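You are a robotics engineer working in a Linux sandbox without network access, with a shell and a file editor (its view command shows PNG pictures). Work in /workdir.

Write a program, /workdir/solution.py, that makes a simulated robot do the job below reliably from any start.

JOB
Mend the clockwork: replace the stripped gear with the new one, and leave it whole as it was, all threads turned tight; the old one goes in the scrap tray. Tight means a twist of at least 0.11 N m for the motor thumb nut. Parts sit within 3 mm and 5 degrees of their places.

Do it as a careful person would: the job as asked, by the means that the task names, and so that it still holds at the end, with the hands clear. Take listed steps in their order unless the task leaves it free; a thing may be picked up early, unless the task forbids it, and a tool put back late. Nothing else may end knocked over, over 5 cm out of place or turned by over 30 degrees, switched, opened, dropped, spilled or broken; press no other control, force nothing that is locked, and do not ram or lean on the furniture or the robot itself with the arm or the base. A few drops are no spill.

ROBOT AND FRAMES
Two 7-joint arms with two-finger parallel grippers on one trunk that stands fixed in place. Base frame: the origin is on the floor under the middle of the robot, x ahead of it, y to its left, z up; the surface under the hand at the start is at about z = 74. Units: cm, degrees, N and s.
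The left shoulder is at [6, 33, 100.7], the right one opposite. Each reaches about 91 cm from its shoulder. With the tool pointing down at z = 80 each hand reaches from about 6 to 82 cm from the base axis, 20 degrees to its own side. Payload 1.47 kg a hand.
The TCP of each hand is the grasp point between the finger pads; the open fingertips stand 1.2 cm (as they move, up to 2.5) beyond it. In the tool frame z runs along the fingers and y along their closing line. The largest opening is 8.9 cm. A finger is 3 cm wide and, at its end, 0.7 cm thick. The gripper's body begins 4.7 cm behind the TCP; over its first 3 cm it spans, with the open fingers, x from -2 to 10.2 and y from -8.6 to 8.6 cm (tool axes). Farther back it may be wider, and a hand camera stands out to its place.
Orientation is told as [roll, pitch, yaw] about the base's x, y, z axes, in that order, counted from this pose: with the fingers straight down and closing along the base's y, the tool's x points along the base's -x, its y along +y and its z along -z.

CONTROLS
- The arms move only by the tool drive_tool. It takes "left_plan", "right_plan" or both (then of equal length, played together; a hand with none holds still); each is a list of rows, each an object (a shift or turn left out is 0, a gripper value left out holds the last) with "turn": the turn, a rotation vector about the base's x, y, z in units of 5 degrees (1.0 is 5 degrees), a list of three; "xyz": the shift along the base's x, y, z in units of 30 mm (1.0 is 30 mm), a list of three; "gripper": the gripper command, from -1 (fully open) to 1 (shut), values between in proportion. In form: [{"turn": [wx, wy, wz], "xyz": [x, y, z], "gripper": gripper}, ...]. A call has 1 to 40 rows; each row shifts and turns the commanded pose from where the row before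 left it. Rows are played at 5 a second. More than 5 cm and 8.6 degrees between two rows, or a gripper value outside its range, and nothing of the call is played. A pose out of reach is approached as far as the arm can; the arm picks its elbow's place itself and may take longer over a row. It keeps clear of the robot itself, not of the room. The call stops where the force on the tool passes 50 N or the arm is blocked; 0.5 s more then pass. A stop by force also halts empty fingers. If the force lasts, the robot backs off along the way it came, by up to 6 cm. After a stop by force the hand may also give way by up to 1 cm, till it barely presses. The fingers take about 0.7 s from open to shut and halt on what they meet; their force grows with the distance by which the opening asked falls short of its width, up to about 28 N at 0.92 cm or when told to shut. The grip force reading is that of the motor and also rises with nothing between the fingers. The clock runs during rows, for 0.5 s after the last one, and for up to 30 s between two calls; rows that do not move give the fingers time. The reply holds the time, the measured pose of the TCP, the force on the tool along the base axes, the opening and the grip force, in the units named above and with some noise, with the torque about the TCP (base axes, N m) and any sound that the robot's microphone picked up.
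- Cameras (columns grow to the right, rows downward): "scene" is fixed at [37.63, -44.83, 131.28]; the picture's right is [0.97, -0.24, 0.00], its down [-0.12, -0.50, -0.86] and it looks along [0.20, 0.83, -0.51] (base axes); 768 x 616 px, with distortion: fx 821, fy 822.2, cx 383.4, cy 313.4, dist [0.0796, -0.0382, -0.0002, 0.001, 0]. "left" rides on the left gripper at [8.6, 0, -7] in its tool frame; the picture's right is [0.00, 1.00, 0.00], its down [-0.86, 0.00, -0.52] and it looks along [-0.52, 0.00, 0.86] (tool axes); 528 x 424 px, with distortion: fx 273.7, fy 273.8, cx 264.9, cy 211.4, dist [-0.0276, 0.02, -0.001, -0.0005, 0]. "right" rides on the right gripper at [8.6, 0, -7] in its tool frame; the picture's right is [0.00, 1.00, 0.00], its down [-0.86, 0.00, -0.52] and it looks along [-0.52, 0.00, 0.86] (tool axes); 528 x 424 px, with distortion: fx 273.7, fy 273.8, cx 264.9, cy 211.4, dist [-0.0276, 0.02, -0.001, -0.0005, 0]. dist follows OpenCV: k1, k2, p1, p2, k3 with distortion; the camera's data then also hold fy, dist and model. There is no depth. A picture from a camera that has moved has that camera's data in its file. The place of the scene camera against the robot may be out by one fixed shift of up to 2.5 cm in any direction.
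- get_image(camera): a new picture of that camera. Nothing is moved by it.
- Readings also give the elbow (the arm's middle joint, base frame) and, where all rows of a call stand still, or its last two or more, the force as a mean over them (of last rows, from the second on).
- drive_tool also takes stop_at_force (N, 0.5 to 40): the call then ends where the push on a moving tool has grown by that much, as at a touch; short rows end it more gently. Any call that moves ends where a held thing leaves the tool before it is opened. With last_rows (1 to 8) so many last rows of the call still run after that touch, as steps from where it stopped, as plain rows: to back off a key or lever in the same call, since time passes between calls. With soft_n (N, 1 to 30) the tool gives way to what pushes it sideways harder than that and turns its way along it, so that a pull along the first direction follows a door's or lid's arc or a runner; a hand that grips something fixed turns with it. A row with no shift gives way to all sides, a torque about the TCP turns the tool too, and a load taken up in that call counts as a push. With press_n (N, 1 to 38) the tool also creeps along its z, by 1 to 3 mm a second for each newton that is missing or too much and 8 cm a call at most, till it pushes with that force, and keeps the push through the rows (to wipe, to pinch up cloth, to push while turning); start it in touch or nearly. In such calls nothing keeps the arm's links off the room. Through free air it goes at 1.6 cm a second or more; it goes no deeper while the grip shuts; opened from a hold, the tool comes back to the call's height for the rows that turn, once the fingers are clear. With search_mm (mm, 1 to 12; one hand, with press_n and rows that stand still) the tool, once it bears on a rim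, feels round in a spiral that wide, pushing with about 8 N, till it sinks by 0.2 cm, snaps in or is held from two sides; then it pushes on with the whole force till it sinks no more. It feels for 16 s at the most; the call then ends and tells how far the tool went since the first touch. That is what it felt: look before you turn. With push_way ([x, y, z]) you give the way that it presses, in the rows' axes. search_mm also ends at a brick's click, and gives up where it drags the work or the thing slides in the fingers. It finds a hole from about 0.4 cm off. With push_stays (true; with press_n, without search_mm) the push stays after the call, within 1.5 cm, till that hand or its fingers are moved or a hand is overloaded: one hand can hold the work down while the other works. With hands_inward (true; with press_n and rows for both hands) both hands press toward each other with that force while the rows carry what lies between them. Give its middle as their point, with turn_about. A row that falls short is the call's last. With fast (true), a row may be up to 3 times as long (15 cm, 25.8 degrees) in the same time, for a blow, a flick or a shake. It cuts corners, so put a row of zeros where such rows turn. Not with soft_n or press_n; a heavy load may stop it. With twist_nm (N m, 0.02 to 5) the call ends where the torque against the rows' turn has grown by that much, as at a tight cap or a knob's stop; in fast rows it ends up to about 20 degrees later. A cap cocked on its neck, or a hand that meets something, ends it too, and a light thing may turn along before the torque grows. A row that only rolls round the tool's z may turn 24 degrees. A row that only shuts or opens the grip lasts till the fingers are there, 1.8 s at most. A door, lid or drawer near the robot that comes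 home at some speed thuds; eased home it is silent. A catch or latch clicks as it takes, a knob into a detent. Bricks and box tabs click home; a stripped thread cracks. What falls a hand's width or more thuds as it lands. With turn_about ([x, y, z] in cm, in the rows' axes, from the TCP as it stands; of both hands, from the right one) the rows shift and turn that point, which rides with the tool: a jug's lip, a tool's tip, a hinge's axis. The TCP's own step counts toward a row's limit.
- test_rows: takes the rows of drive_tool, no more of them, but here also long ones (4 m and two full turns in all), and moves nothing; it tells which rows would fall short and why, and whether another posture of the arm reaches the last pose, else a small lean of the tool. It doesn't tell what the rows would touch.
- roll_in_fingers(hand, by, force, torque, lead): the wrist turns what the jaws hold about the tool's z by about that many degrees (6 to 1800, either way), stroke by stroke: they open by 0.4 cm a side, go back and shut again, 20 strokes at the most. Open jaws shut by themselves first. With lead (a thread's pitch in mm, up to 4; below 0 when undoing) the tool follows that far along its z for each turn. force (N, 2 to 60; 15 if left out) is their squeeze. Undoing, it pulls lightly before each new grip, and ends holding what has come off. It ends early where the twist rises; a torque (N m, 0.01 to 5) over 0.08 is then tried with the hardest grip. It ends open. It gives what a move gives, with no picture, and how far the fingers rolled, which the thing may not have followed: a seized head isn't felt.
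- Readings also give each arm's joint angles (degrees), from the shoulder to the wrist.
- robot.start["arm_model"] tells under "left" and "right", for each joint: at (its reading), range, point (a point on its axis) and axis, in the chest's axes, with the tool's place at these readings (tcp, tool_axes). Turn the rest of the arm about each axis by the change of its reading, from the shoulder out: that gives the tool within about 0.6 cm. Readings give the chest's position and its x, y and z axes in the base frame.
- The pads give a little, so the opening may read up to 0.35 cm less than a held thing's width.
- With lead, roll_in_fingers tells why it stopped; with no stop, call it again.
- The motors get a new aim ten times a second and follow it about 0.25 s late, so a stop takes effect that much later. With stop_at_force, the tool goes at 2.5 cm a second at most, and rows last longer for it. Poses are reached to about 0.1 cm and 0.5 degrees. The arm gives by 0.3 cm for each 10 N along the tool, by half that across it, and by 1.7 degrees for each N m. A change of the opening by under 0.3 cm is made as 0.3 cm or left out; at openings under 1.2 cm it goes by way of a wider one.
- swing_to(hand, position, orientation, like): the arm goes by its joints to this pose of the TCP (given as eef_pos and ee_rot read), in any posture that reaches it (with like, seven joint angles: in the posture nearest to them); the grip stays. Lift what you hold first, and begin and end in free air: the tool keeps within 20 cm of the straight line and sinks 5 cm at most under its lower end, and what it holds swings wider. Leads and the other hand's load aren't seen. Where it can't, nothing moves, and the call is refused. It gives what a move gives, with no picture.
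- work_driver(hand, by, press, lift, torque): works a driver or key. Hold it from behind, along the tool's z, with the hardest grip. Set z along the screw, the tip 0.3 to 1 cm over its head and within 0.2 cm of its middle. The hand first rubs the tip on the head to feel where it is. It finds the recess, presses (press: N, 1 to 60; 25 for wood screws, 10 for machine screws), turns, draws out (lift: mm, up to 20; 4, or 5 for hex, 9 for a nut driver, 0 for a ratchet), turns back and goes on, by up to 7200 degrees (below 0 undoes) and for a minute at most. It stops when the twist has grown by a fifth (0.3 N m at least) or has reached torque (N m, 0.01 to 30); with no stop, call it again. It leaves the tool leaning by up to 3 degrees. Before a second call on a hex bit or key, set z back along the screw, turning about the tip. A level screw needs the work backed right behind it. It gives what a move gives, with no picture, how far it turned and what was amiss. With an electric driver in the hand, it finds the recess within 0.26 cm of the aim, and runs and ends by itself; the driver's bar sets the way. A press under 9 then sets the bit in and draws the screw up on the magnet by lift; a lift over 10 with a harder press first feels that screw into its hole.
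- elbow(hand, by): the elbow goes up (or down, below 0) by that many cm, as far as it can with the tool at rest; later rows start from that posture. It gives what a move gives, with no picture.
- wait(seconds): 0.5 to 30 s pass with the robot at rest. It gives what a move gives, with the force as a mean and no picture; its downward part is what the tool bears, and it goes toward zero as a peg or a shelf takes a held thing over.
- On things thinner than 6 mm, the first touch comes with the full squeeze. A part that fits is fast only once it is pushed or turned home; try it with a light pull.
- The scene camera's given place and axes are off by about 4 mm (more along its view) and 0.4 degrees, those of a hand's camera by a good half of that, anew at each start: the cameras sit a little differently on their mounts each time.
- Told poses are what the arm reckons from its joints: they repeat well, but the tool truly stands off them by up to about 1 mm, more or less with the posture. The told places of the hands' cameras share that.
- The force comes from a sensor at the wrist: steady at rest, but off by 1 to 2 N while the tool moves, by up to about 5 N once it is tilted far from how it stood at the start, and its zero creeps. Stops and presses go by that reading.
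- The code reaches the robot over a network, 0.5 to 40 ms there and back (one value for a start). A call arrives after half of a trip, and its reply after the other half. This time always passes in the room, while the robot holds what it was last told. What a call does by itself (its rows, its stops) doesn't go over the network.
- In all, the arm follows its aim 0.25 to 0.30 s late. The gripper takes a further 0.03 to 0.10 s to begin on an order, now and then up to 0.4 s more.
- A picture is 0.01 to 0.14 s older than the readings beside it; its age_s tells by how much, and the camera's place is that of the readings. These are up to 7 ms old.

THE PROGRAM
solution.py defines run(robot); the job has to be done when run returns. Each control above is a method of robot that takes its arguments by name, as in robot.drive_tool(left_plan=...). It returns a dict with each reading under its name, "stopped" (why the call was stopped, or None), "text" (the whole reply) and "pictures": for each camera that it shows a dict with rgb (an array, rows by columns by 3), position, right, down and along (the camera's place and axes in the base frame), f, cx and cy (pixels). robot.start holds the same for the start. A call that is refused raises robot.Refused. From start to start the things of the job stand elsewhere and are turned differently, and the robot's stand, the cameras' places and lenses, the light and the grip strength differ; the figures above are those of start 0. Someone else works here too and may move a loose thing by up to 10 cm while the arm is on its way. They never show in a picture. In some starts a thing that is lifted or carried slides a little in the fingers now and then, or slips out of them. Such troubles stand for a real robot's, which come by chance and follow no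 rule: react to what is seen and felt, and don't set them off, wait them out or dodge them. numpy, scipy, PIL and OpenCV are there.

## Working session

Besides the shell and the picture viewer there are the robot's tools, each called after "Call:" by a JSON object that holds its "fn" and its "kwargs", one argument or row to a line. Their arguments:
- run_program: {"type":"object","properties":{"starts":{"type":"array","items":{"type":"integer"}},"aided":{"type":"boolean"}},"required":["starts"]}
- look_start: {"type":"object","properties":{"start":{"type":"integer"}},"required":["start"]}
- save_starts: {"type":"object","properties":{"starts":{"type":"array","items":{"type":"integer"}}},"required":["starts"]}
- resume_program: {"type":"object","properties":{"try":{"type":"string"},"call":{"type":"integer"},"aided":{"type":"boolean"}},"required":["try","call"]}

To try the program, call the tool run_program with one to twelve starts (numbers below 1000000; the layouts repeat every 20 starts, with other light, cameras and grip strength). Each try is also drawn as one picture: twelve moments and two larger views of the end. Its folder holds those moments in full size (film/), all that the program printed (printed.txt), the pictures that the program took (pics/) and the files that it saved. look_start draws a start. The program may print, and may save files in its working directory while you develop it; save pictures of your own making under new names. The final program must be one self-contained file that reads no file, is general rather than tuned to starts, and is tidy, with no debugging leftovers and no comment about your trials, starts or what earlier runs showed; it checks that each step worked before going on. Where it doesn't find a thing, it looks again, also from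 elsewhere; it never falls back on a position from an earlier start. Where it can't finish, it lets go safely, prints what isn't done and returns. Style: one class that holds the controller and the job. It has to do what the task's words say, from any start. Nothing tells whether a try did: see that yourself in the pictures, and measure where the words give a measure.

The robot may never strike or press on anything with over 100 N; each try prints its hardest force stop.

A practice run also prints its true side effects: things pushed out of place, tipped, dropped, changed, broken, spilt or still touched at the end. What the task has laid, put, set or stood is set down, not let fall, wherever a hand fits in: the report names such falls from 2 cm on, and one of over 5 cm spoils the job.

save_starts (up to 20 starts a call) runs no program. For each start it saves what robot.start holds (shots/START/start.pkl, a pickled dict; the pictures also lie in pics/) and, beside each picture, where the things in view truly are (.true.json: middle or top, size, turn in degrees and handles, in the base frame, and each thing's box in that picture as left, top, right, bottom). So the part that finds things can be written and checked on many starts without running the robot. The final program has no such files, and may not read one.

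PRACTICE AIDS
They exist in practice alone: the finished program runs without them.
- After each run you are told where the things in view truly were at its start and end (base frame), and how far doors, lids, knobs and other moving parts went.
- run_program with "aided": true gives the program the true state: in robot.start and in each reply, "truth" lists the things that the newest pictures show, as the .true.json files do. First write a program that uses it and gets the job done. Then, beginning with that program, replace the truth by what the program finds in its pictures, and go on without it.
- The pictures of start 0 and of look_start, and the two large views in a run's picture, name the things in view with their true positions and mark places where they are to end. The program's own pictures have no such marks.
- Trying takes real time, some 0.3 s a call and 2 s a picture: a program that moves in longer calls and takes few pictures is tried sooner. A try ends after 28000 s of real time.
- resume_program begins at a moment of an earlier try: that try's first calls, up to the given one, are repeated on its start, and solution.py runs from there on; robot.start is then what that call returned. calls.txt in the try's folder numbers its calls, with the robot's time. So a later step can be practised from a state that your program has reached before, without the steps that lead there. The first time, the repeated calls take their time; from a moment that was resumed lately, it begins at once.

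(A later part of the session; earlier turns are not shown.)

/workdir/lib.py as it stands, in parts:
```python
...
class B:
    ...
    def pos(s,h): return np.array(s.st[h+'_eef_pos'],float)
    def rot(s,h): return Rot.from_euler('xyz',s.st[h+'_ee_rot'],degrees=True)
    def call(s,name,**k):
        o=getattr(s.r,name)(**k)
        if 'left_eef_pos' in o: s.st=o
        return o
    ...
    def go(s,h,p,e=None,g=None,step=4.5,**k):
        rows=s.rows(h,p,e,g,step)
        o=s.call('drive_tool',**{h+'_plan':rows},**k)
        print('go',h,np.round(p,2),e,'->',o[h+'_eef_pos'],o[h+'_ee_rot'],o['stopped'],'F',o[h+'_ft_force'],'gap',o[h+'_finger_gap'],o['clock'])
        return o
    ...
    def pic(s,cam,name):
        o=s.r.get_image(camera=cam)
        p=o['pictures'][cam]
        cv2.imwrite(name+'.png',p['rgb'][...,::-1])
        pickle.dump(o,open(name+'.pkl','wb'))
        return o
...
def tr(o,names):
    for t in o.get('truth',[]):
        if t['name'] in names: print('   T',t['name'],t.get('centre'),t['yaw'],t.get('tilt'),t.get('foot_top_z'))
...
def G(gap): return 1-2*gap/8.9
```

View /workdir/v/z.png

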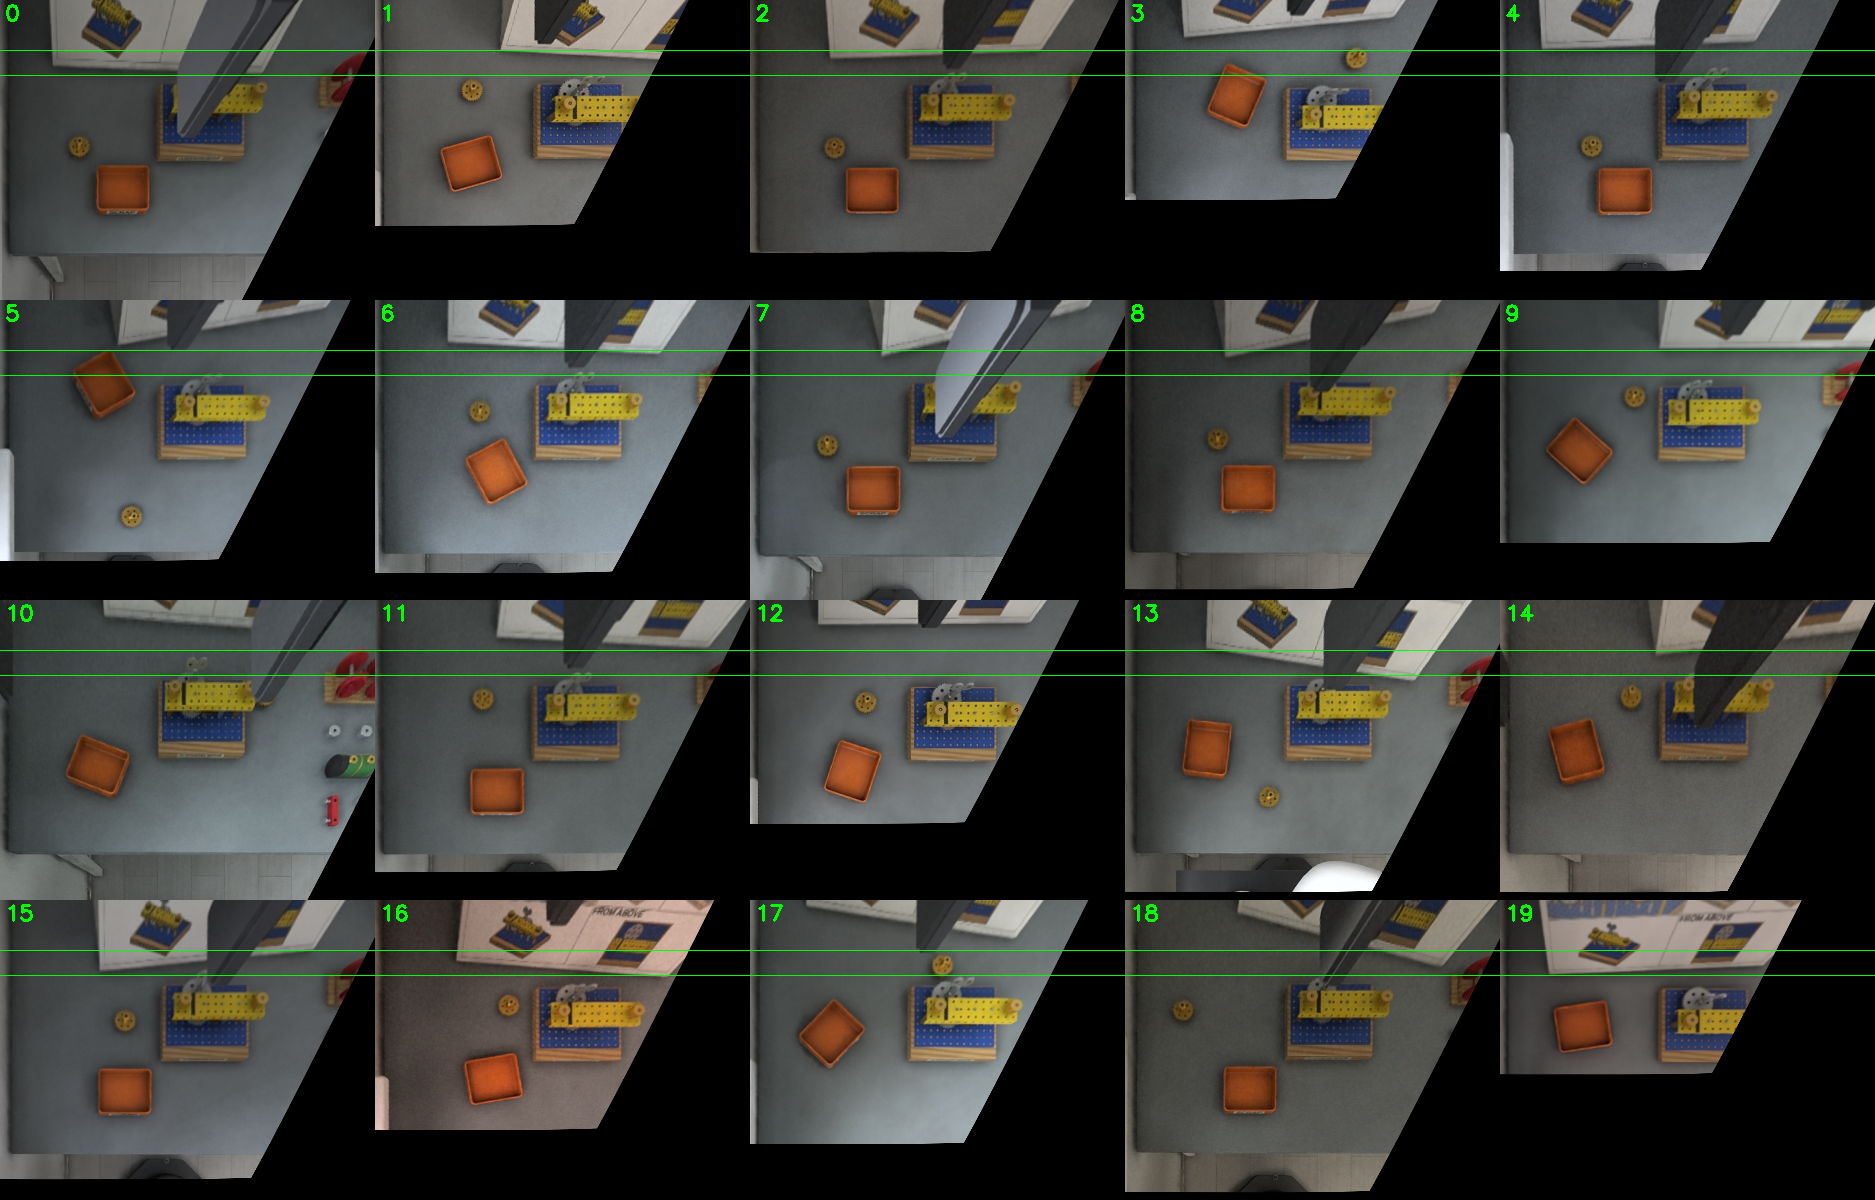

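```bash
cd /workdir; cat >> lib.py <<'EOF'
def fine(b,h,p,e,n=3,tol=0.025,atol=0.15,verbose=True):
    for i in range(n):
        d=np.array(p)-b.pos(h); w=(Rot.from_euler('xyz',e,degrees=True)*b.rot(h).inv()).as_rotvec(degrees=True)
        if verbose: print('     err',np.round(d,2),np.round(w,1))
        if np.abs(d).max()<tol and np.abs(w).max()<atol: return
        b.call('drive_tool',**{h+'_plan':b.rows(h,p,e)})
    d=np.array(p)-b.pos(h); w=(Rot.from_euler('xyz',e,degrees=True)*b.rot(h).inv()).as_rotvec(degrees=True)
    if verbose: print('     err',np.round(d,2),np.round(w,1),'final')
def spin(b,deg,g=None,dz=0,**k):
    n=int(np.ceil(abs(deg)/24))
    rows=[{'turn':[0,0,deg/n/5]} for _ in range(n)]
    return b.call('drive_tool',left_plan=rows,**k)
def st(o,tag=''):
    print(tag,o['clock'],o['left_eef_pos'],o['left_ee_rot'],'F',o['left_ft_force'],'T',o['left_ft_torque'],'gap',o['left_finger_gap'],o['left_finger_force'],'J',[round(a) for a in o['left_joint angles']],o['stopped'] or '')
def motor(robot):
    for t in robot.start['truth']:
        if t['name']=='stripped gear': return np.array([t['centre'][0],t['centre'][1]+0.4,0])
EOF
cat > ex4.py <<'EOF'
def run(robot):
    b=B(robot); m=motor(robot)
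    N=('motor thumb nut','motor base')
    b.go('right',[35,-25,105])
    b.go('left',m+[-3,0,95],[0,0,-90],g=G(3.2))
    nut=m+[0,-6.2,82.9]
    b.go('left',nut+[0,0,3],[0,0,-90]); fine(b,'left',nut+[0,0,3],[0,0,-90],n=5)
    st(spin(b,-200))
    b.go('left',nut,[0,0,70]); fine(b,'left',nut,[0,0,70],n=5)
    for i in range(3):
        st(b.call('drive_tool',left_plan=[{'gripper':1}]),'shut')
        st(spin(b,216),'turn')
        st(b.call('drive_tool',left_plan=[{'gripper':G(2.6)}]),'open')
        st(spin(b,-216),'back')
    tr(b.pic('left','a'),N)
EOF
cat lib.py ex4.py > solution.py
```

```text
(no output)
```

Call:
{"fn": "run_program", "kwargs": {
  "starts": [0,2,4],
  "aided": true
}}

```text
start 0: the program ran to its end; ended at 40 s after 28 calls; force stops 0; side effects: none; picture: runs/006_start0/film.png
truly, at the start (base frame, cm): red spring barrel middle [69.1, 14.2, 77.5], turned -90.0 degrees; steel double gear middle [65.3, 14.2, 78.5], turned -90.0 degrees; new gear middle [60.7, 35.3, 75.1], turned -82.0 degrees; yellow motor cover middle [65.3, 11.6, 79.6], turned -90.0 degrees; motor winder middle [69.1, 14.2, 80.5], turned -90.0 degrees; motor thumb nut middle [65.3, 17.8, 80.8], turned -90.0 degrees; motor thumb nut middle [65.3, 5.4, 80.8], turned -90.0 degrees; stripped gear middle [65.3, 11.2, 78.8], turned -90.0 degrees; scrap tray top [51.8, 27.0, 74.4], turned -90.0 degrees; red buffer beam middle [47.8, -14.0, 74.5], turned -90.0 degrees; green boiler middle [55.8, -17.7, 76.3], turned -90.0 degrees; boiler collar middle [63.3, -14.5, 74.4], turned -90.0 degrees; motor base middle [65.3, 11.6, 77.7], turned -90.0 degrees; red buffer beam middle [47.8, -20.5, 74.5], turned -90.0 degrees; boiler collar middle [63.3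, -20.7, 74.4], turned -90.0 degrees; red wheelset middle [72.3, -15.9, 76.6], turned -90.0 degrees
truly, at the end (base frame, cm): red spring barrel middle [69.1, 14.2, 77.5], turned -90.0 degrees; steel double gear middle [65.3, 14.2, 78.5], turned -90.0 degrees; new gear middle [60.7, 35.3, 75.1], turned -82.0 degrees; yellow motor cover middle [65.3, 11.6, 79.6], turned -90.0 degrees; motor winder middle [69.1, 14.2, 80.5], turned -90.0 degrees; motor thumb nut middle [65.3, 17.8, 80.8], turned -90.0 degrees; motor thumb nut middle [65.3, 5.4, 80.9], turned -164.0 degrees; stripped gear middle [65.3, 11.2, 78.8], turned -90.0 degrees; scrap tray top [51.8, 27.0, 74.4], turned -90.0 degrees; motor base middle [65.3, 11.6, 77.7], turned -90.0 degrees; boiler collar middle [63.3, -14.5, 74.4], turned -90.0 degrees; red wheelset middle [72.3, -15.9, 76.6], turned -90.0 degrees; clockwork leaflet middle [86.2, 19.3, 87.3], turned -92.0 degrees; green boiler middle [55.8, -17.7, 76.3], turned -90.0 degrees; scrap tray middle [51.8, 27.0, 75.1], turned -90.0 degrees; boiler collar middle [63.3, -20.7, 74.4], turned -90.0 degrees
]
     err [0.01 0.06 0.04] [-0.1 -0.3  0.4]
     err [ 0.01 -0.02 -0.13] [ 0.5  0.1 -0.1]
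     err [ 0.   -0.06  0.17] [-0.1 -0.3 -0.1] final
 14.3 [65.35, 5.43, 85.77] [-0.3, 0.4, 69.8] F [-0.3, 0.1, 0.2] T [-0.01, -0.05, 0.0] gap 3.19 0.0 J [-12, 64, 68, 71, -58, 80, -60] 
go left [65.3  5.4 82.9] [0, 0, 70] -> [65.29, 5.35, 82.94] [0.1, -0.2, 70.2] None F [-0.1, 0.4, 0.3] gap 3.19 15.3
     err [ 0.01  0.05 -0.04] [-0.2 -0.  -0.2]
     err [ 0.01 -0.06 -0.03] [-0.2 -0.  -0.2]
     err [0.01 0.05 0.06] [ 0.3 -0.1  0.3]
     err [-0.01 -0.05 -0.06] [-0.2 -0.  -0.2]
     err [-0.01  0.04  0.05] [-0.2 -0.  -0.2]
     err [-0.01 -0.   -0.06] [0.5 0.4 0.3] final
shut 20.2 [65.31, 5.41, 82.95] [-0.5, 0.3, 69.7] F [-0.6, 1.1, 0.2] T [-0.09, 0.0, 0.0] gap 1.88 27.5 J [-12, 65, 67, 73, -59, 77, -59] 
turn 22.6 [65.32, 5.35, 82.98] [-0.2, 0.0, -74.1] F [-0.4, -2.5, 1.9] T [-0.01, 0.06, 0.01] gap 1.85 28.2 J [0, 51, 39, 74, -32, 66, 147] 
open 23.6 [65.34, 5.44, 82.88] [-0.4, 0.6, -74.1] F [0.0, -0.1, 0.1] T [0.01, 0.0, -0.01] gap 2.55 0.0 J [1, 52, 38, 73, -32, 67, 147] 
back 26.0 [65.29, 5.42, 82.95] [-0.5, 0.4, 69.6] F [0.0, 0.3, -0.3] T [-0.04, 0.0, -0.01] gap 2.55 0.0 J [-13, 66, 67, 73, -59, 77, -59] 
shut 27.0 [65.29, 5.4, 82.95] [-0.5, 0.4, 69.7] F [0.5, 0.1, -0.1] T [-0.04, -0.01, -0.01] gap 1.88 27.8 J [-13, 66, 67, 73, -59, 77, -59] 
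turn 29.4 [65.29, 5.36, 82.99] [-0.2, 0.2, -74.3] F [-0.7, -1.9, 2.2] T [-0.12, 0.08, 0.02] gap 1.88 27.6 J [0, 52, 39, 73, -33, 66, 147] 
open 30.4 [65.3, 5.42, 82.93] [-0.2, 0.2, -74.3] F [-0.1, 0.2, 0.2] T [-0.02, -0.02, 0.0] gap 2.6 0.0 J [0, 52, 39, 74, -33, 66, 147] 
back 32.8 [65.27, 5.47, 82.9] [-0.4, 0.4, 69.5] F [-0.2, 0.1, -0.2] T [-0.01, -0.01, 0.0] gap 2.6 0.0 J [-13, 66, 68, 73, -59, 77, -59] 
shut 33.8 [65.3, 5.42, 82.93] [-0.4, 0.4, 70.0] F [0.0, 0.2, -0.1] T [-0.02, -0.02, -0.02] gap 1.88 28.0 J [-13, 66, 67, 73, -59, 77, -58] 
turn 36.1 [65.31, 5.32, 82.95] [-0.2, 0.2, -74.2] F [0.6, -2.6, 0.0] T [-0.14, 0.05, 0.01] gap 1.88 28.1 J [0, 52, 39, 73, -33, 66, 147] 
open 37.1 [65.34, 5.42, 82.96] [-0.2, 0.2, -74.2] F [-0.1, 0.1, 0.1] T [0.0, -0.01, 0.0] gap 2.6 0.0 J [0, 52, 40, 73, -33, 66, 147] 
back 39.5 [65.36, 5.42, 82.98] [-0.4, 0.5, 69.7] F [-0.3, 0.0, -0.1] T [-0.01, -0.05, -0.01] gap 2.6 0.0 J [-13, 66, 68, 72, -60, 78, -59] 
   T motor thumb nut [65.3, 17.8, 80.8] -90.0 0 [80.1, 81.4]
   T motor thumb nut [65.3, 5.4, 80.9] -164.0 0 [80.3, 81.6]
   T motor base [65.3, 11.6, 77.7] -90.0 0 [74.0, 81.4]

start 2: the program ran to its end; ended at 38 s after 28 calls; force stops 0; side effects: none; picture: runs/006_start2/film.png
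truly, at the start (base frame, cm): red spring barrel middle [49.1, 19.2, 77.5], turned -90.0 degrees; steel double gear middle [45.3, 19.2, 78.5], turned -90.0 degrees; new gear middle [40.4, 39.2, 75.1], turned 39.0 degrees; green governor middle [45.3, 13.3, 79.0], turned -90.0 degrees; yellow motor cover middle [45.3, 16.6, 79.6], turned -90.0 degrees; motor winder middle [49.1, 19.2, 80.5], turned -90.0 degrees; motor thumb nut middle [45.3, 22.8, 80.8], turned -90.0 degrees; motor thumb nut middle [45.3, 10.4, 80.8], turned -90.0 degrees; stripped gear middle [45.3, 16.2, 78.8], turned -90.0 degrees; scrap tray top [31.8, 32.0, 74.4], turned -90.0 degrees; red wheelset middle [52.3, -10.9, 76.6], turned -90.0 degrees; boiler collar middle [43.3, -9.5, 74.4], turned -90.0 degrees; scrap tray middle [31.8, 32.0, 75.1], turned -90.0 degrees; motor base middle [45.3, 16.6, 77.7], turned -90.0 degrees; green boiler middle [35.8, -12.7, 76.3], turned -90.0 degrees; red wheelset middle [52.3, -16.5, 76.6], turned -90.0 degrees
truly, at the end (base frame, cm): red spring barrel middle [49.0, 19.2, 77.5], turned -90.0 degrees; new gear middle [40.4, 39.2, 75.1], turned 39.0 degrees; yellow motor cover middle [45.2, 16.6, 79.6], turned -90.0 degrees; motor winder middle [49.0, 19.2, 80.5], turned -90.0 degrees; motor thumb nut middle [45.3, 22.8, 80.8], turned -90.0 degrees; motor thumb nut middle [45.2, 10.4, 80.9], turned -164.0 degrees; scrap tray top [31.8, 32.0, 74.4], turned -90.0 degrees; motor base middle [45.2, 16.6, 77.7], turned -90.0 degrees; boiler collar middle [43.3, -9.5, 74.4], turned -90.0 degrees; red wheelset middle [52.3, -10.9, 76.6], turned -90.0 degrees; clockwork leaflet middle [68.9, 19.5, 87.3], turned -88.0 degrees; green boiler middle [35.8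, -12.7, 76.3], turned -90.0 degrees; scrap tray middle [31.8, 32.0, 75.1], turned -90.0 degrees; boiler collar middle [43.3, -15.7, 74.4], turned -90.0 degrees; red buffer beam middle [27.8, -9.0, 74.5], turned -90.0 degrees; red wheelset middle [52.3, -16.5, 76.6], turned -90.0 degrees
    err [-0.05 -0.04  0.08] [ 0.2 -0.   0.4]
     err [-0.01  0.11 -0.03] [-0.3 -0.  -0.1] final
 13.4 [45.23, 10.4, 85.93] [0.0, 0.0, 70.1] F [-0.5, 0.1, -0.2] T [-0.02, -0.07, 0.0] gap 3.2 0.0 J [-104, -8, 134, 130, 8, 45, -86] 
go left [45.3 10.4 82.9] [0, 0, 70] -> [45.34, 10.32, 82.89] [0.1, 0.0, 70.2] None F [-0.4, -0.2, -0.5] gap 3.2 14.1
     err [-0.04  0.08  0.01] [-0.  -0.1 -0.2]
     err [ 0.   -0.05  0.02] [0.  0.  0.2]
     err [-0.01  0.03 -0.08] [ 0.   0.  -0.3]
     err [-0.03  0.01  0.01] [0.  0.  0.2]
     err [-0.02  0.01  0.01] [0.  0.  0.2]
     err [ 0.11 -0.06  0.01] [ 0.   0.  -0.3] final
shut 19.1 [45.24, 10.42, 82.93] [-0.1, 0.0, 70.3] F [0.1, 0.0, -0.1] T [-0.08, -0.14, 0.01] gap 1.88 27.4 J [-109, -12, 138, 131, 12, 41, -89] 
turn 21.5 [45.23, 10.39, 82.98] [0.0, 0.2, -73.6] F [-1.0, 0.8, 2.1] T [-0.04, 0.03, 0.02] gap 1.84 28.1 J [-77, -34, 104, 128, 44, 52, 105] 
open 22.5 [45.25, 10.39, 82.86] [0.1, 0.2, -73.6] F [0.3, -0.2, 0.3] T [0.04, 0.05, 0.0] gap 2.56 0.0 J [-77, -34, 104, 128, 44, 52, 105] 
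back 24.8 [45.28, 10.42, 82.89] [-0.1, 0.1, 70.1] F [-0.1, 0.5, 0.3] T [-0.08, -0.02, 0.0] gap 2.56 0.0 J [-106, -12, 136, 131, 13, 41, -90] 
shut 25.8 [45.25, 10.4, 82.9] [0.0, 0.1, 70.1] F [-0.1, -0.3, 0.2] T [0.08, 0.01, -0.01] gap 1.88 27.5 J [-106, -12, 136, 131, 13, 41, -90] 
turn 28.1 [45.22, 10.43, 82.95] [-0.1, -0.1, -73.6] F [-2.3, 0.6, 3.0] T [0.09, -0.05, 0.01] gap 1.88 27.8 J [-77, -34, 104, 128, 43, 52, 105] 
open 29.1 [45.21, 10.42, 82.85] [-0.1, -0.1, -73.6] F [-0.4, -0.4, 0.0] T [0.06, -0.07, 0.01] gap 2.6 0.3 J [-77, -34, 104, 128, 43, 52, 105] 
back 31.4 [45.24, 10.4, 82.88] [0.0, -0.1, 70.0] F [0.3, 0.2, 0.1] T [-0.02, 0.03, 0.01] gap 2.6 0.1 J [-109, -12, 139, 131, 12, 41, -89] 
shut 32.4 [45.23, 10.47, 82.87] [0.0, -0.1, 70.0] F [-0.5, -0.1, 0.3] T [0.02, 0.0, -0.01] gap 1.88 28.1 J [-109, -12, 139, 131, 12, 41, -89] 
turn 34.8 [45.22, 10.35, 82.91] [-0.1, -0.2, -73.7] F [-0.3, -2.1, 0.2] T [-0.1, -0.05, 0.01] gap 1.88 28.2 J [-78, -33, 104, 128, 42, 51, 106] 
open 35.7 [45.21, 10.45, 82.92] [-0.1, -0.1, -73.7] F [0.0, 0.0, 0.2] T [0.01, 0.0, 0.0] gap 2.6 0.0 J [-78, -33, 104, 128, 42, 51, 106] 
back 38.1 [45.26, 10.45, 82.93] [-0.1, -0.2, 69.9] F [0.1, 0.5, 0.1] T [-0.05, 0.0, 0.01] gap 2.6 0.1 J [-110, -12, 140, 131, 11, 41, -88] 
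   T motor thumb nut [45.3, 22.8, 80.8] -90.0 0 [80.1, 81.4]
   T motor thumb nut [45.2, 10.4, 80.9] -164.0 0 [80.3, 81.6]
   T motor base [45.2, 16.6, 77.7] -90.0 0 [74.0, 81.4]

start 4: the program ran to its end; ended at 38 s after 28 calls; force stops 0; side effects: none; picture: runs/006_start4/film.png
truly, at the start (base frame, cm): red spring barrel middle [59.1, 24.2, 77.5], turned -90.0 degrees; steel double gear middle [55.3, 24.2, 78.5], turned -90.0 degrees; new gear middle [50.8, 43.1, 75.1], turned 119.0 degrees; yellow motor cover middle [55.3, 21.6, 79.6], turned -90.0 degrees; motor winder middle [59.1, 24.2, 80.5], turned -90.0 degrees; motor thumb nut middle [55.3, 27.8, 80.8], turned -90.0 degrees; motor thumb nut middle [55.3, 15.4, 80.8], turned -90.0 degrees; stripped gear middle [55.3, 21.2, 78.8], turned -90.0 degrees; scrap tray top [41.8, 37.0, 74.4], turned -90.0 degrees; green boiler middle [45.8, -7.7, 76.3], turned -90.0 degrees; boiler collar middle [53.3, -4.5, 74.4], turned -90.0 degrees; red buffer beam middle [37.8, -4.0, 74.5], turned -90.0 degrees; red wheelset middle [62.3, -5.9, 76.6], turned -90.0 degrees; boiler collar middle [53.3, -10.7, 74.4], turned -90.0 degrees; red buffer beam middle [37.8, -10.5, 74.5], turned -90.0 degrees; scrap tray middle [41.8, 37.0, 75.1], turned -90.0 degrees
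truly, at the end (base frame, cm): red spring barrel middle [59.1, 24.2, 77.5], turned -90.0 degrees; yellow motor cover middle [55.3, 21.6, 79.6], turned -90.0 degrees; motor winder middle [59.1, 24.2, 80.5], turned -90.0 degrees; motor thumb nut middle [55.3, 27.8, 80.8], turned -90.0 degrees; motor thumb nut middle [55.3, 15.4, 80.9], turned -165.0 degrees; scrap tray top [41.8, 37.0, 74.4], turned -90.0 degrees; motor base middle [55.3, 21.6, 77.7], turned -90.0 degrees; boiler collar middle [53.3, -4.5, 74.4], turned -90.0 degrees; red wheelset middle [62.3, -5.9, 76.6], turned -90.0 degrees; green boiler middle [45.8, -7.7, 76.3], turned -90.0 degrees; scrap tray middle [41.8, 37.0, 75.1], turned -90.0 degrees; boiler collar middle [53.3, -10.7, 74.4], turned -90.0 degrees; red buffer beam middle [37.8, -4.0, 74.5], turned -90.0 degrees; red wheelset middle [62.3, -11.5, 76.6], turned -90.0 degrees; wheel rack middle [62.3, -11.5, 74.4], turned -90.0 degrees; clockwork leaflet middle [80.6, 32.1, 87.3], turned -88.0 degrees
0.05 -0.06] [-0.3 -0.2 -0.1]
     err [0.03 0.05 0.07] [ 0.2 -0.3 -0.1]
     err [-0.04 -0.06 -0.02] [ 0.3  0.3 -0.1] final
 12.7 [55.32, 15.39, 85.92] [0.0, 0.1, 69.9] F [0.0, -0.2, -0.1] T [0.02, 0.01, 0.0] gap 3.25 0.0 J [-44, 50, 78, 110, -54, 69, -56] 
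go left [55.3 15.4 82.9] [0, 0, 70] -> [55.27, 15.35, 82.86] [0.3, 0.1, 70.0] None F [0.2, -0.2, 0.0] gap 3.25 13.4
     err [0.03 0.05 0.04] [-0.  -0.3  0. ]
     err [ 0.02 -0.12 -0.06] [-0.4  0.3 -0.1]
     err [-0.02  0.05  0.05] [ 0.2 -0.3 -0.1]
     err [ 0.02 -0.02 -0.03] [0.3 0.2 0.5]
     err [ 0.01  0.01 -0.01] [-0.3  0.3 -0.1]
     err [-0.07 -0.    0.05] [ 0.1 -0.5 -0.1] final
shut 18.2 [55.36, 15.39, 82.85] [0.4, 0.3, 70.1] F [0.0, -0.5, 0.0] T [-0.04, 0.04, 0.04] gap 1.89 28.0 J [-42, 52, 74, 110, -56, 66, -55] 
turn 20.6 [55.33, 15.31, 82.87] [0.2, -0.1, -73.7] F [0.8, -3.1, 0.0] T [-0.04, 0.06, -0.01] gap 1.83 28.2 J [-19, 26, 41, 114, -24, 48, 142] 
open 21.6 [55.35, 15.42, 82.88] [0.4, 0.3, -73.7] F [0.1, 0.0, -0.2] T [0.0, 0.02, 0.0] gap 2.57 0.0 J [-18, 26, 41, 114, -24, 48, 143] 
back 23.9 [55.35, 15.35, 82.92] [0.1, 0.3, 69.9] F [0.1, -0.1, -0.1] T [0.02, 0.01, 0.0] gap 2.57 0.0 J [-42, 53, 75, 110, -57, 66, -54] 
shut 24.9 [55.33, 15.36, 82.88] [0.1, 0.3, 69.9] F [-0.2, 0.2, -0.1] T [-0.02, 0.03, -0.01] gap 1.89 27.9 J [-42, 53, 75, 110, -57, 66, -54] 
turn 27.3 [55.3, 15.37, 82.91] [0.3, 0.0, -73.7] F [-0.1, 0.1, 0.0] T [0.05, 0.04, 0.02] gap 1.89 27.7 J [-19, 26, 42, 114, -24, 48, 142] 
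open 28.2 [55.31, 15.38, 82.91] [0.3, 0.0, -73.7] F [0.1, 0.0, -0.3] T [0.0, 0.02, 0.0] gap 2.6 0.0 J [-19, 26, 42, 114, -24, 48, 142] 
back 30.6 [55.32, 15.34, 82.89] [0.2, 0.3, 69.8] F [-0.2, -0.3, -0.3] T [0.03, -0.01, 0.01] gap 2.6 0.0 J [-42, 53, 75, 110, -57, 66, -54] 
shut 31.6 [55.34, 15.38, 82.89] [0.2, 0.3, 70.3] F [0.1, -0.2, 0.2] T [-0.01, 0.03, -0.02] gap 1.89 28.2 J [-42, 52, 75, 110, -57, 66, -54] 
turn 34.0 [55.31, 15.34, 82.92] [0.3, 0.1, -73.9] F [-0.5, -1.2, 1.9] T [-0.03, 0.03, -0.02] gap 1.89 27.0 J [-19, 27, 42, 114, -24, 48, 143] 
open 35.5 [55.32, 15.4, 82.89] [0.3, 0.1, -73.9] F [0.0, 0.0, -0.1] T [0.0, -0.01, 0.0] gap 2.6 0.0 J [-19, 27, 42, 114, -24, 48, 142] 
back 37.9 [55.35, 15.34, 82.92] [0.2, 0.3, 70.0] F [0.0, 0.0, -0.1] T [0.0, 0.01, 0.01] gap 2.6 0.1 J [-42, 53, 75, 110, -57, 66, -54] 
   T motor thumb nut [55.3, 27.8, 80.8] -90.0 0 [80.1, 81.4]
   T motor thumb nut [55.3, 15.4, 80.9] -165.0 0 [80.3, 81.6]
   T motor base [55.3, 21.6, 77.7] -90.0 0 [74.0, 81.4]
```

```bash
cd /workdir; ls -lt --time-style=full-iso runs | head -5; cat runs/*_start0/printed.txt
```

```text
total 28
drwxr-xr-x 4 agent agent 4096 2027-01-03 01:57:41.354801684 +0000 006_start4
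drwxr-xr-x 4 agent agent 4096 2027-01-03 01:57:41.334801683 +0000 006_start0
drwxr-xr-x 4 agent agent 4096 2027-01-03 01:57:40.262801644 +0000 006_start2
drwxr-xr-x 4 agent agent 4096 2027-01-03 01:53:56.478793465 +0000 005_start1
go right [ 35 -25 105] None -> [34.95, -24.95, 104.95] [0.1, -0.1, 0.0] None F [0.0, 0.1, -0.1] gap 8.88 2.2
go left [62.3 11.6 95. ] [0, 0, -90] -> [62.3, 11.56, 94.97] [-0.2, 0.2, -90.0] None F [-0.2, 0.2, 0.2] gap 3.19 5.2
go left [65.3  5.4 85.9] [0, 0, -90] -> [65.31, 5.45, 86.08] [0.2, 0.0, -89.9] None F [-0.2, -0.1, 0.3] gap 3.19 7.2
     err [-0.01 -0.05 -0.18] [-0.   0.2 -0.1]
     err [0.02 0.06 0.1 ] [-0.   0.2 -0.1]
     err [ 0.   -0.06 -0.01] [-0.   0.2 -0.1]
     err [0.01 0.06 0.04] [-0.1 -0.3  0.4]
     err [ 0.01 -0.02 -0.13] [ 0.5  0.1 -0.1]
     err [ 0.   -0.06  0.17] [-0.1 -0.3 -0.1] final
 14.3 [65.35, 5.43, 85.77] [-0.3, 0.4, 69.8] F [-0.3, 0.1, 0.2] T [-0.01, -0.05, 0.0] gap 3.19 0.0 J [-12, 64, 68, 71, -58, 80, -60] 
go left [65.3  5.4 82.9] [0, 0, 70] -> [65.29, 5.35, 82.94] [0.1, -0.2, 70.2] None F [-0.1, 0.4, 0.3] gap 3.19 15.3
     err [ 0.01  0.05 -0.04] [-0.2 -0.  -0.2]
     err [ 0.01 -0.06 -0.03] [-0.2 -0.  -0.2]
     err [0.01 0.05 0.06] [ 0.3 -0.1  0.3]
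     err [-0.01 -0.05 -0.06] [-0.2 -0.  -0.2]
     err [-0.01  0.04  0.05] [-0.2 -0.  -0.2]
     err [-0.01 -0.   -0.06] [0.5 0.4 0.3] final
shut 20.2 [65.31, 5.41, 82.95] [-0.5, 0.3, 69.7] F [-0.6, 1.1, 0.2] T [-0.09, 0.0, 0.0] gap 1.88 27.5 J [-12, 65, 67, 73, -59, 77, -59] 
turn 22.6 [65.32, 5.35, 82.98] [-0.2, 0.0, -74.1] F [-0.4, -2.5, 1.9] T [-0.01, 0.06, 0.01] gap 1.85 28.2 J [0, 51, 39, 74, -32, 66, 147] 
open 23.6 [65.34, 5.44, 82.88] [-0.4, 0.6, -74.1] F [0.0, -0.1, 0.1] T [0.01, 0.0, -0.01] gap 2.55 0.0 J [1, 52, 38, 73, -32, 67, 147] 
back 26.0 [65.29, 5.42, 82.95] [-0.5, 0.4, 69.6] F [0.0, 0.3, -0.3] T [-0.04, 0.0, -0.01] gap 2.55 0.0 J [-13, 66, 67, 73, -59, 77, -59] 
shut 27.0 [65.29, 5.4, 82.95] [-0.5, 0.4, 69.7] F [0.5, 0.1, -0.1] T [-0.04, -0.01, -0.01] gap 1.88 27.8 J [-13, 66, 67, 73, -59, 77, -59] 
turn 29.4 [65.29, 5.36, 82.99] [-0.2, 0.2, -74.3] F [-0.7, -1.9, 2.2] T [-0.12, 0.08, 0.02] gap 1.88 27.6 J [0, 52, 39, 73, -33, 66, 147] 
open 30.4 [65.3, 5.42, 82.93] [-0.2, 0.2, -74.3] F [-0.1, 0.2, 0.2] T [-0.02, -0.02, 0.0] gap 2.6 0.0 J [0, 52, 39, 74, -33, 66, 147] 
back 32.8 [65.27, 5.47, 82.9] [-0.4, 0.4, 69.5] F [-0.2, 0.1, -0.2] T [-0.01, -0.01, 0.0] gap 2.6 0.0 J [-13, 66, 68, 73, -59, 77, -59] 
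shut 33.8 [65.3, 5.42, 82.93] [-0.4, 0.4, 70.0] F [0.0, 0.2, -0.1] T [-0.02, -0.02, -0.02] gap 1.88 28.0 J [-13, 66, 67, 73, -59, 77, -58] 
turn 36.1 [65.31, 5.32, 82.95] [-0.2, 0.2, -74.2] F [0.6, -2.6, 0.0] T [-0.14, 0.05, 0.01] gap 1.88 28.1 J [0, 52, 39, 73, -33, 66, 147] 
open 37.1 [65.34, 5.42, 82.96] [-0.2, 0.2, -74.2] F [-0.1, 0.1, 0.1] T [0.0, -0.01, 0.0] gap 2.6 0.0 J [0, 52, 40, 73, -33, 66, 147] 
back 39.5 [65.36, 5.42, 82.98] [-0.4, 0.5, 69.7] F [-0.3, 0.0, -0.1] T [-0.01, -0.05, -0.01] gap 2.6 0.0 J [-13, 66, 68, 72, -60, 78, -59] 
   T motor thumb nut [65.3, 17.8, 80.8] -90.0 0 [80.1, 81.4]
   T motor thumb nut [65.3, 5.4, 80.9] -164.0 0 [80.3, 81.6]
   T motor base [65.3, 11.6, 77.7] -90.0 0 [74.0, 81.4]
```

```bash
cd /workdir; cat > ex5.py <<'EOF'
import sys
def run(robot):
    sys.stdout=open('log.txt','w',buffering=1)
    b=B(robot); m=motor(robot)
    b.go('right',[35,-25,105])
    b.go('left',m+[0,0,88],[0,0,-90],g=G(3.2))
    def s(o,t): print(t,o['clock'],o['left_eef_pos'],o['left_ee_rot'],o['left_joint angles'])
    for i in range(3): s(b.call('wait',seconds=0.5),'wait')
    for i in range(2): s(b.call('drive_tool',left_plan=[{}]),'zero')
    for d in ([0,0.02,0],[0,-0.02,0],[0.02,0,0],[0,0,-0.02]):
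        for i in range(8): s(b.call('drive_tool',left_plan=[{'xyz':list(np.array(d)/3)}]),str(d))
    for i in range(6): s(b.call('drive_tool',left_plan=[{'turn':[0.02,0,0]}]),'roll .1')
    for i in range(4):
        s(b.call('drive_tool',left_plan=[{'xyz':[0,0,-0.2]}]*3),'down')
        s(b.call('drive_tool',left_plan=[{'xyz':[0,0,0.2]}]*3),'up')
    for i in range(8): s(b.call('drive_tool',left_plan=[{'xyz':[0,0,-0.05]}]),'down .15')
    sys.stdout=sys.__stdout__
EOF
cat lib.py ex5.py > solution.py
```

```text
(no output)
```

Call:
{"fn": "run_program", "kwargs": {
  "starts": [4],
  "aided": true
}}

```text
start 4: the program ran to its end; ended at 55 s after 61 calls; force stops 0; side effects: none; picture: runs/007_start4/film.png
truly, at the start (base frame, cm): red spring barrel middle [59.1, 24.2, 77.5], turned -90.0 degrees; steel double gear middle [55.3, 24.2, 78.5], turned -90.0 degrees; new gear middle [50.8, 43.1, 75.1], turned 119.0 degrees; yellow motor cover middle [55.3, 21.6, 79.6], turned -90.0 degrees; motor winder middle [59.1, 24.2, 80.5], turned -90.0 degrees; motor thumb nut middle [55.3, 27.8, 80.8], turned -90.0 degrees; motor thumb nut middle [55.3, 15.4, 80.8], turned -90.0 degrees; stripped gear middle [55.3, 21.2, 78.8], turned -90.0 degrees; scrap tray top [41.8, 37.0, 74.4], turned -90.0 degrees; green boiler middle [45.8, -7.7, 76.3], turned -90.0 degrees; boiler collar middle [53.3, -4.5, 74.4], turned -90.0 degrees; red buffer beam middle [37.8, -4.0, 74.5], turned -90.0 degrees; red wheelset middle [62.3, -5.9, 76.6], turned -90.0 degrees; boiler collar middle [53.3, -10.7, 74.4], turned -90.0 degrees; red buffer beam middle [37.8, -10.5, 74.5], turned -90.0 degrees; scrap tray middle [41.8, 37.0, 75.1], turned -90.0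 degrees
truly, at the end (base frame, cm): red spring barrel middle [59.1, 24.2, 77.5], turned -90.0 degrees; steel double gear middle [55.3, 24.2, 78.5], turned -90.0 degrees; new gear middle [50.8, 43.1, 75.1], turned 119.0 degrees; yellow motor cover middle [55.3, 21.6, 79.6], turned -90.0 degrees; motor winder middle [59.1, 24.2, 80.5], turned -90.0 degrees; motor thumb nut middle [55.3, 27.8, 80.8], turned -90.0 degrees; motor thumb nut middle [55.3, 15.4, 80.8], turned -90.0 degrees; stripped gear middle [55.3, 21.2, 78.8], turned -90.0 degrees; scrap tray top [41.8, 37.0, 74.4], turned -90.0 degrees; motor base middle [55.3, 21.6, 77.7], turned -90.0 degrees; scrap tray middle [41.8, 37.0, 75.1], turned -90.0 degrees; clockwork leaflet middle [80.6, 32.1, 87.3], turned -88.0 degrees; boiler collar middle [53.3, -4.5, 74.4], turned -90.0 degrees; red wheelset middle [62.3, -5.9, 76.6], turned -90.0 degrees; white lantern middle [37.8, -22.5, 75.1], turned -90.0 degrees; steel whistle middle [37.8, -17.5, 75.2], turned -90.0 degrees
```

```bash
cd /workdir; cat runs/007_start4/log.txt
```

```text
go right [ 35 -25 105] None -> [34.94, -25.06, 104.97] [0.1, -0.2, 0.0] None F [0.3, 0.1, -0.1] gap 8.87 2.1
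go left [55.3 21.6 88. ] [0, 0, -90] -> [55.35, 21.63, 88.05] [-0.2, 0.2, -90.0] None F [0.2, 0.0, 0.0] gap 3.25 5.3
wait 6.3 [55.32, 21.67, 88.04] [-0.2, 0.2, -89.9] [-33.9, 19.2, 50.4, 115.6, -18.5, 53.6, 116.3]
wait 7.3 [55.32, 21.67, 88.04] [-0.2, 0.2, -89.9] [-33.9, 19.2, 50.4, 115.6, -18.5, 53.6, 116.3]
wait 8.3 [55.32, 21.67, 88.04] [-0.2, 0.2, -89.9] [-33.9, 19.2, 50.4, 115.6, -18.5, 53.6, 116.3]
zero 9.1 [55.32, 21.67, 88.04] [-0.2, 0.2, -89.9] [-33.9, 19.2, 50.4, 115.6, -18.5, 53.6, 116.3]
zero 9.8 [55.32, 21.67, 88.04] [-0.2, 0.2, -89.9] [-33.9, 19.2, 50.4, 115.6, -18.5, 53.6, 116.3]
[0, 0.02, 0] 10.6 [55.32, 21.67, 88.04] [-0.2, 0.2, -89.9] [-33.9, 19.2, 50.4, 115.6, -18.5, 53.6, 116.3]
[0, 0.02, 0] 11.4 [55.32, 21.67, 88.04] [-0.2, 0.2, -89.9] [-33.9, 19.2, 50.4, 115.6, -18.5, 53.6, 116.3]
[0, 0.02, 0] 12.1 [55.32, 21.67, 88.04] [-0.2, 0.2, -89.9] [-33.9, 19.2, 50.4, 115.6, -18.5, 53.6, 116.3]
[0, 0.02, 0] 12.9 [55.32, 21.67, 88.04] [-0.2, 0.2, -89.9] [-33.9, 19.2, 50.4, 115.6, -18.5, 53.6, 116.3]
[0, 0.02, 0] 13.7 [55.35, 21.79, 88.03] [-0.2, 0.2, -89.9] [-34.0, 19.2, 50.4, 115.6, -18.5, 53.6, 116.2]
[0, 0.02, 0] 14.4 [55.35, 21.78, 88.03] [-0.2, 0.2, -89.9] [-34.0, 19.2, 50.4, 115.6, -18.5, 53.6, 116.2]
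[0, 0.02, 0] 15.2 [55.34, 21.77, 88.03] [-0.2, 0.2, -89.9] [-34.0, 19.2, 50.4, 115.6, -18.5, 53.6, 116.2]
[0, 0.02, 0] 16.0 [55.35, 21.77, 88.03] [-0.2, 0.2, -89.9] [-34.0, 19.2, 50.4, 115.6, -18.5, 53.6, 116.2]
[0, -0.02, 0] 16.7 [55.35, 21.77, 88.03] [-0.2, 0.2, -89.9] [-34.0, 19.2, 50.4, 115.6, -18.5, 53.6, 116.2]
[0, -0.02, 0] 17.5 [55.35, 21.77, 88.03] [-0.2, 0.2, -89.9] [-34.0, 19.2, 50.4, 115.6, -18.5, 53.6, 116.2]
[0, -0.02, 0] 18.3 [55.35, 21.77, 88.03] [-0.2, 0.2, -89.9] [-34.0, 19.2, 50.4, 115.6, -18.5, 53.6, 116.2]
[0, -0.02, 0] 19.1 [55.35, 21.77, 88.03] [-0.2, 0.2, -89.9] [-34.0, 19.2, 50.4, 115.6, -18.5, 53.6, 116.2]
[0, -0.02, 0] 19.8 [55.35, 21.77, 88.03] [-0.2, 0.2, -89.9] [-34.0, 19.2, 50.4, 115.6, -18.5, 53.6, 116.2]
[0, -0.02, 0] 20.6 [55.34, 21.66, 88.06] [-0.2, 0.2, -89.9] [-33.9, 19.2, 50.4, 115.5, -18.5, 53.6, 116.3]
[0, -0.02, 0] 21.4 [55.34, 21.66, 88.05] [-0.2, 0.2, -89.9] [-33.9, 19.2, 50.4, 115.5, -18.5, 53.6, 116.3]
[0, -0.02, 0] 22.1 [55.34, 21.66, 88.05] [-0.2, 0.2, -89.9] [-33.9, 19.2, 50.4, 115.5, -18.5, 53.6, 116.3]
[0.02, 0, 0] 22.9 [55.34, 21.66, 88.05] [-0.2, 0.2, -89.9] [-33.9, 19.2, 50.4, 115.5, -18.5, 53.6, 116.3]
[0.02, 0, 0] 23.7 [55.34, 21.66, 88.05] [-0.2, 0.2, -89.9] [-33.9, 19.2, 50.4, 115.5, -18.5, 53.6, 116.3]
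[0.02, 0, 0] 24.4 [55.34, 21.66, 88.05] [-0.2, 0.2, -89.9] [-33.9, 19.2, 50.4, 115.5, -18.5, 53.6, 116.3]
[0.02, 0, 0] 25.2 [55.42, 21.65, 88.03] [-0.2, 0.2, -89.9] [-33.7, 19.4, 50.3, 115.3, -18.7, 53.7, 116.4]
[0.02, 0, 0] 26.0 [55.42, 21.65, 88.04] [-0.2, 0.2, -89.9] [-33.7, 19.4, 50.3, 115.3, -18.7, 53.7, 116.4]
[0.02, 0, 0] 26.7 [55.42, 21.65, 88.04] [-0.2, 0.2, -89.9] [-33.7, 19.4, 50.3, 115.3, -18.7, 53.7, 116.4]
[0.02, 0, 0] 27.5 [55.42, 21.65, 88.04] [-0.2, 0.2, -89.9] [-33.7, 19.4, 50.3, 115.3, -18.7, 53.7, 116.4]
[0.02, 0, 0] 28.3 [55.42, 21.65, 88.03] [-0.2, 0.2, -89.9] [-33.7, 19.4, 50.3, 115.3, -18.7, 53.7, 116.4]
[0, 0, -0.02] 29.0 [55.42, 21.65, 88.04] [-0.2, 0.2, -89.9] [-33.7, 19.4, 50.3, 115.3, -18.7, 53.7, 116.4]
[0, 0, -0.02] 29.8 [55.42, 21.65, 88.04] [-0.2, 0.2, -89.9] [-33.7, 19.4, 50.3, 115.3, -18.7, 53.7, 116.4]
[0, 0, -0.02] 30.6 [55.55, 21.65, 87.94] [-0.2, 0.2, -89.9] [-33.5, 19.8, 50.1, 115.1, -18.9, 53.7, 116.5]
[0, 0, -0.02] 31.4 [55.55, 21.65, 87.96] [-0.2, 0.2, -89.9] [-33.5, 19.7, 50.1, 115.1, -18.9, 53.7, 116.5]
[0, 0, -0.02] 32.1 [55.55, 21.65, 87.95] [-0.2, 0.2, -89.9] [-33.5, 19.7, 50.1, 115.1, -18.9, 53.7, 116.5]
[0, 0, -0.02] 32.9 [55.55, 21.65, 87.95] [-0.2, 0.2, -89.9] [-33.5, 19.7, 50.1, 115.1, -18.9, 53.7, 116.5]
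[0, 0, -0.02] 33.6 [55.55, 21.65, 87.95] [-0.2, 0.2, -89.9] [-33.5, 19.7, 50.1, 115.1, -18.9, 53.7, 116.5]
[0, 0, -0.02] 34.4 [55.52, 21.67, 87.81] [-0.2, 0.2, -89.9] [-33.4, 19.8, 50.0, 115.2, -19.0, 53.6, 116.6]
roll .1 35.2 [55.53, 21.66, 87.82] [-0.2, 0.2, -89.9] [-33.4, 19.8, 50.0, 115.2, -19.0, 53.6, 116.6]
roll .1 36.0 [55.53, 21.67, 87.82] [-0.2, 0.2, -89.9] [-33.4, 19.8, 50.0, 115.2, -19.0, 53.6, 116.6]
roll .1 36.7 [55.53, 21.67, 87.82] [-0.2, 0.2, -89.9] [-33.4, 19.8, 50.0, 115.2, -19.0, 53.6, 116.6]
roll .1 37.5 [55.53, 21.66, 87.82] [-0.2, 0.2, -89.9] [-33.4, 19.8, 50.0, 115.2, -19.0, 53.6, 116.6]
roll .1 38.3 [55.54, 21.68, 87.82] [-0.1, 0.7, -89.9] [-33.0, 19.8, 49.8, 115.1, -19.5, 53.7, 117.1]
roll .1 39.0 [55.53, 21.66, 87.83] [-0.1, 0.7, -89.9] [-33.0, 19.8, 49.8, 115.1, -19.5, 53.7, 117.1]
down 40.2 [55.44, 21.63, 86.06] [-0.1, 0.7, -89.9] [-31.8, 21.4, 48.3, 116.2, -21.3, 51.4, 118.3]
up 41.4 [55.53, 21.71, 87.87] [0.0, 0.7, -89.9] [-32.6, 19.5, 49.2, 115.2, -19.1, 53.6, 116.7]
down 42.5 [55.49, 21.67, 86.04] [-0.2, 0.7, -89.9] [-31.3, 21.3, 47.7, 116.2, -20.9, 51.4, 118.0]
up 43.7 [55.48, 21.66, 87.86] [-0.1, 0.7, -89.9] [-32.1, 19.2, 48.7, 115.3, -18.7, 53.5, 116.5]
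down 44.9 [55.43, 21.62, 86.07] [-0.2, 0.7, -89.9] [-30.9, 21.0, 47.2, 116.3, -20.5, 51.3, 117.8]
up 46.0 [55.47, 21.64, 87.92] [0.0, 0.7, -89.9] [-31.6, 19.0, 48.1, 115.3, -18.4, 53.5, 116.3]
down 47.2 [55.46, 21.63, 86.01] [-0.1, 0.7, -89.9] [-31.8, 21.5, 48.3, 116.2, -21.3, 51.4, 118.3]
up 48.4 [55.47, 21.67, 87.82] [-0.1, 0.7, -89.9] [-32.6, 19.4, 49.2, 115.3, -19.1, 53.5, 116.7]
down .15 49.1 [55.51, 21.7, 87.74] [-0.1, 0.7, -89.9] [-32.5, 19.6, 49.2, 115.3, -19.2, 53.5, 116.8]
down .15 49.9 [55.47, 21.66, 87.53] [-0.1, 0.7, -89.9] [-32.4, 19.8, 49.0, 115.4, -19.4, 53.2, 116.9]
down .15 50.7 [55.47, 21.67, 87.42] [-0.1, 0.7, -89.9] [-32.3, 19.9, 48.9, 115.5, -19.5, 53.1, 117.0]
down .15 51.5 [55.48, 21.65, 87.26] [-0.1, 0.7, -89.9] [-32.2, 20.0, 48.8, 115.6, -19.7, 52.8, 117.1]
down .15 52.2 [55.48, 21.66, 87.09] [-0.1, 0.7, -89.9] [-32.1, 20.2, 48.6, 115.7, -19.8, 52.7, 117.3]
down .15 53.0 [55.48, 21.64, 86.93] [-0.1, 0.7, -89.9] [-32.0, 20.4, 48.5, 115.7, -20.0, 52.4, 117.4]
down .15 53.8 [55.48, 21.64, 86.82] [-0.1, 0.7, -89.9] [-31.9, 20.5, 48.4, 115.8, -20.1, 52.3, 117.5]
down .15 54.5 [55.49, 21.64, 86.63] [-0.1, 0.7, -89.9] [-31.7, 20.7, 48.2, 115.9, -20.3, 52.1, 117.6]
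```

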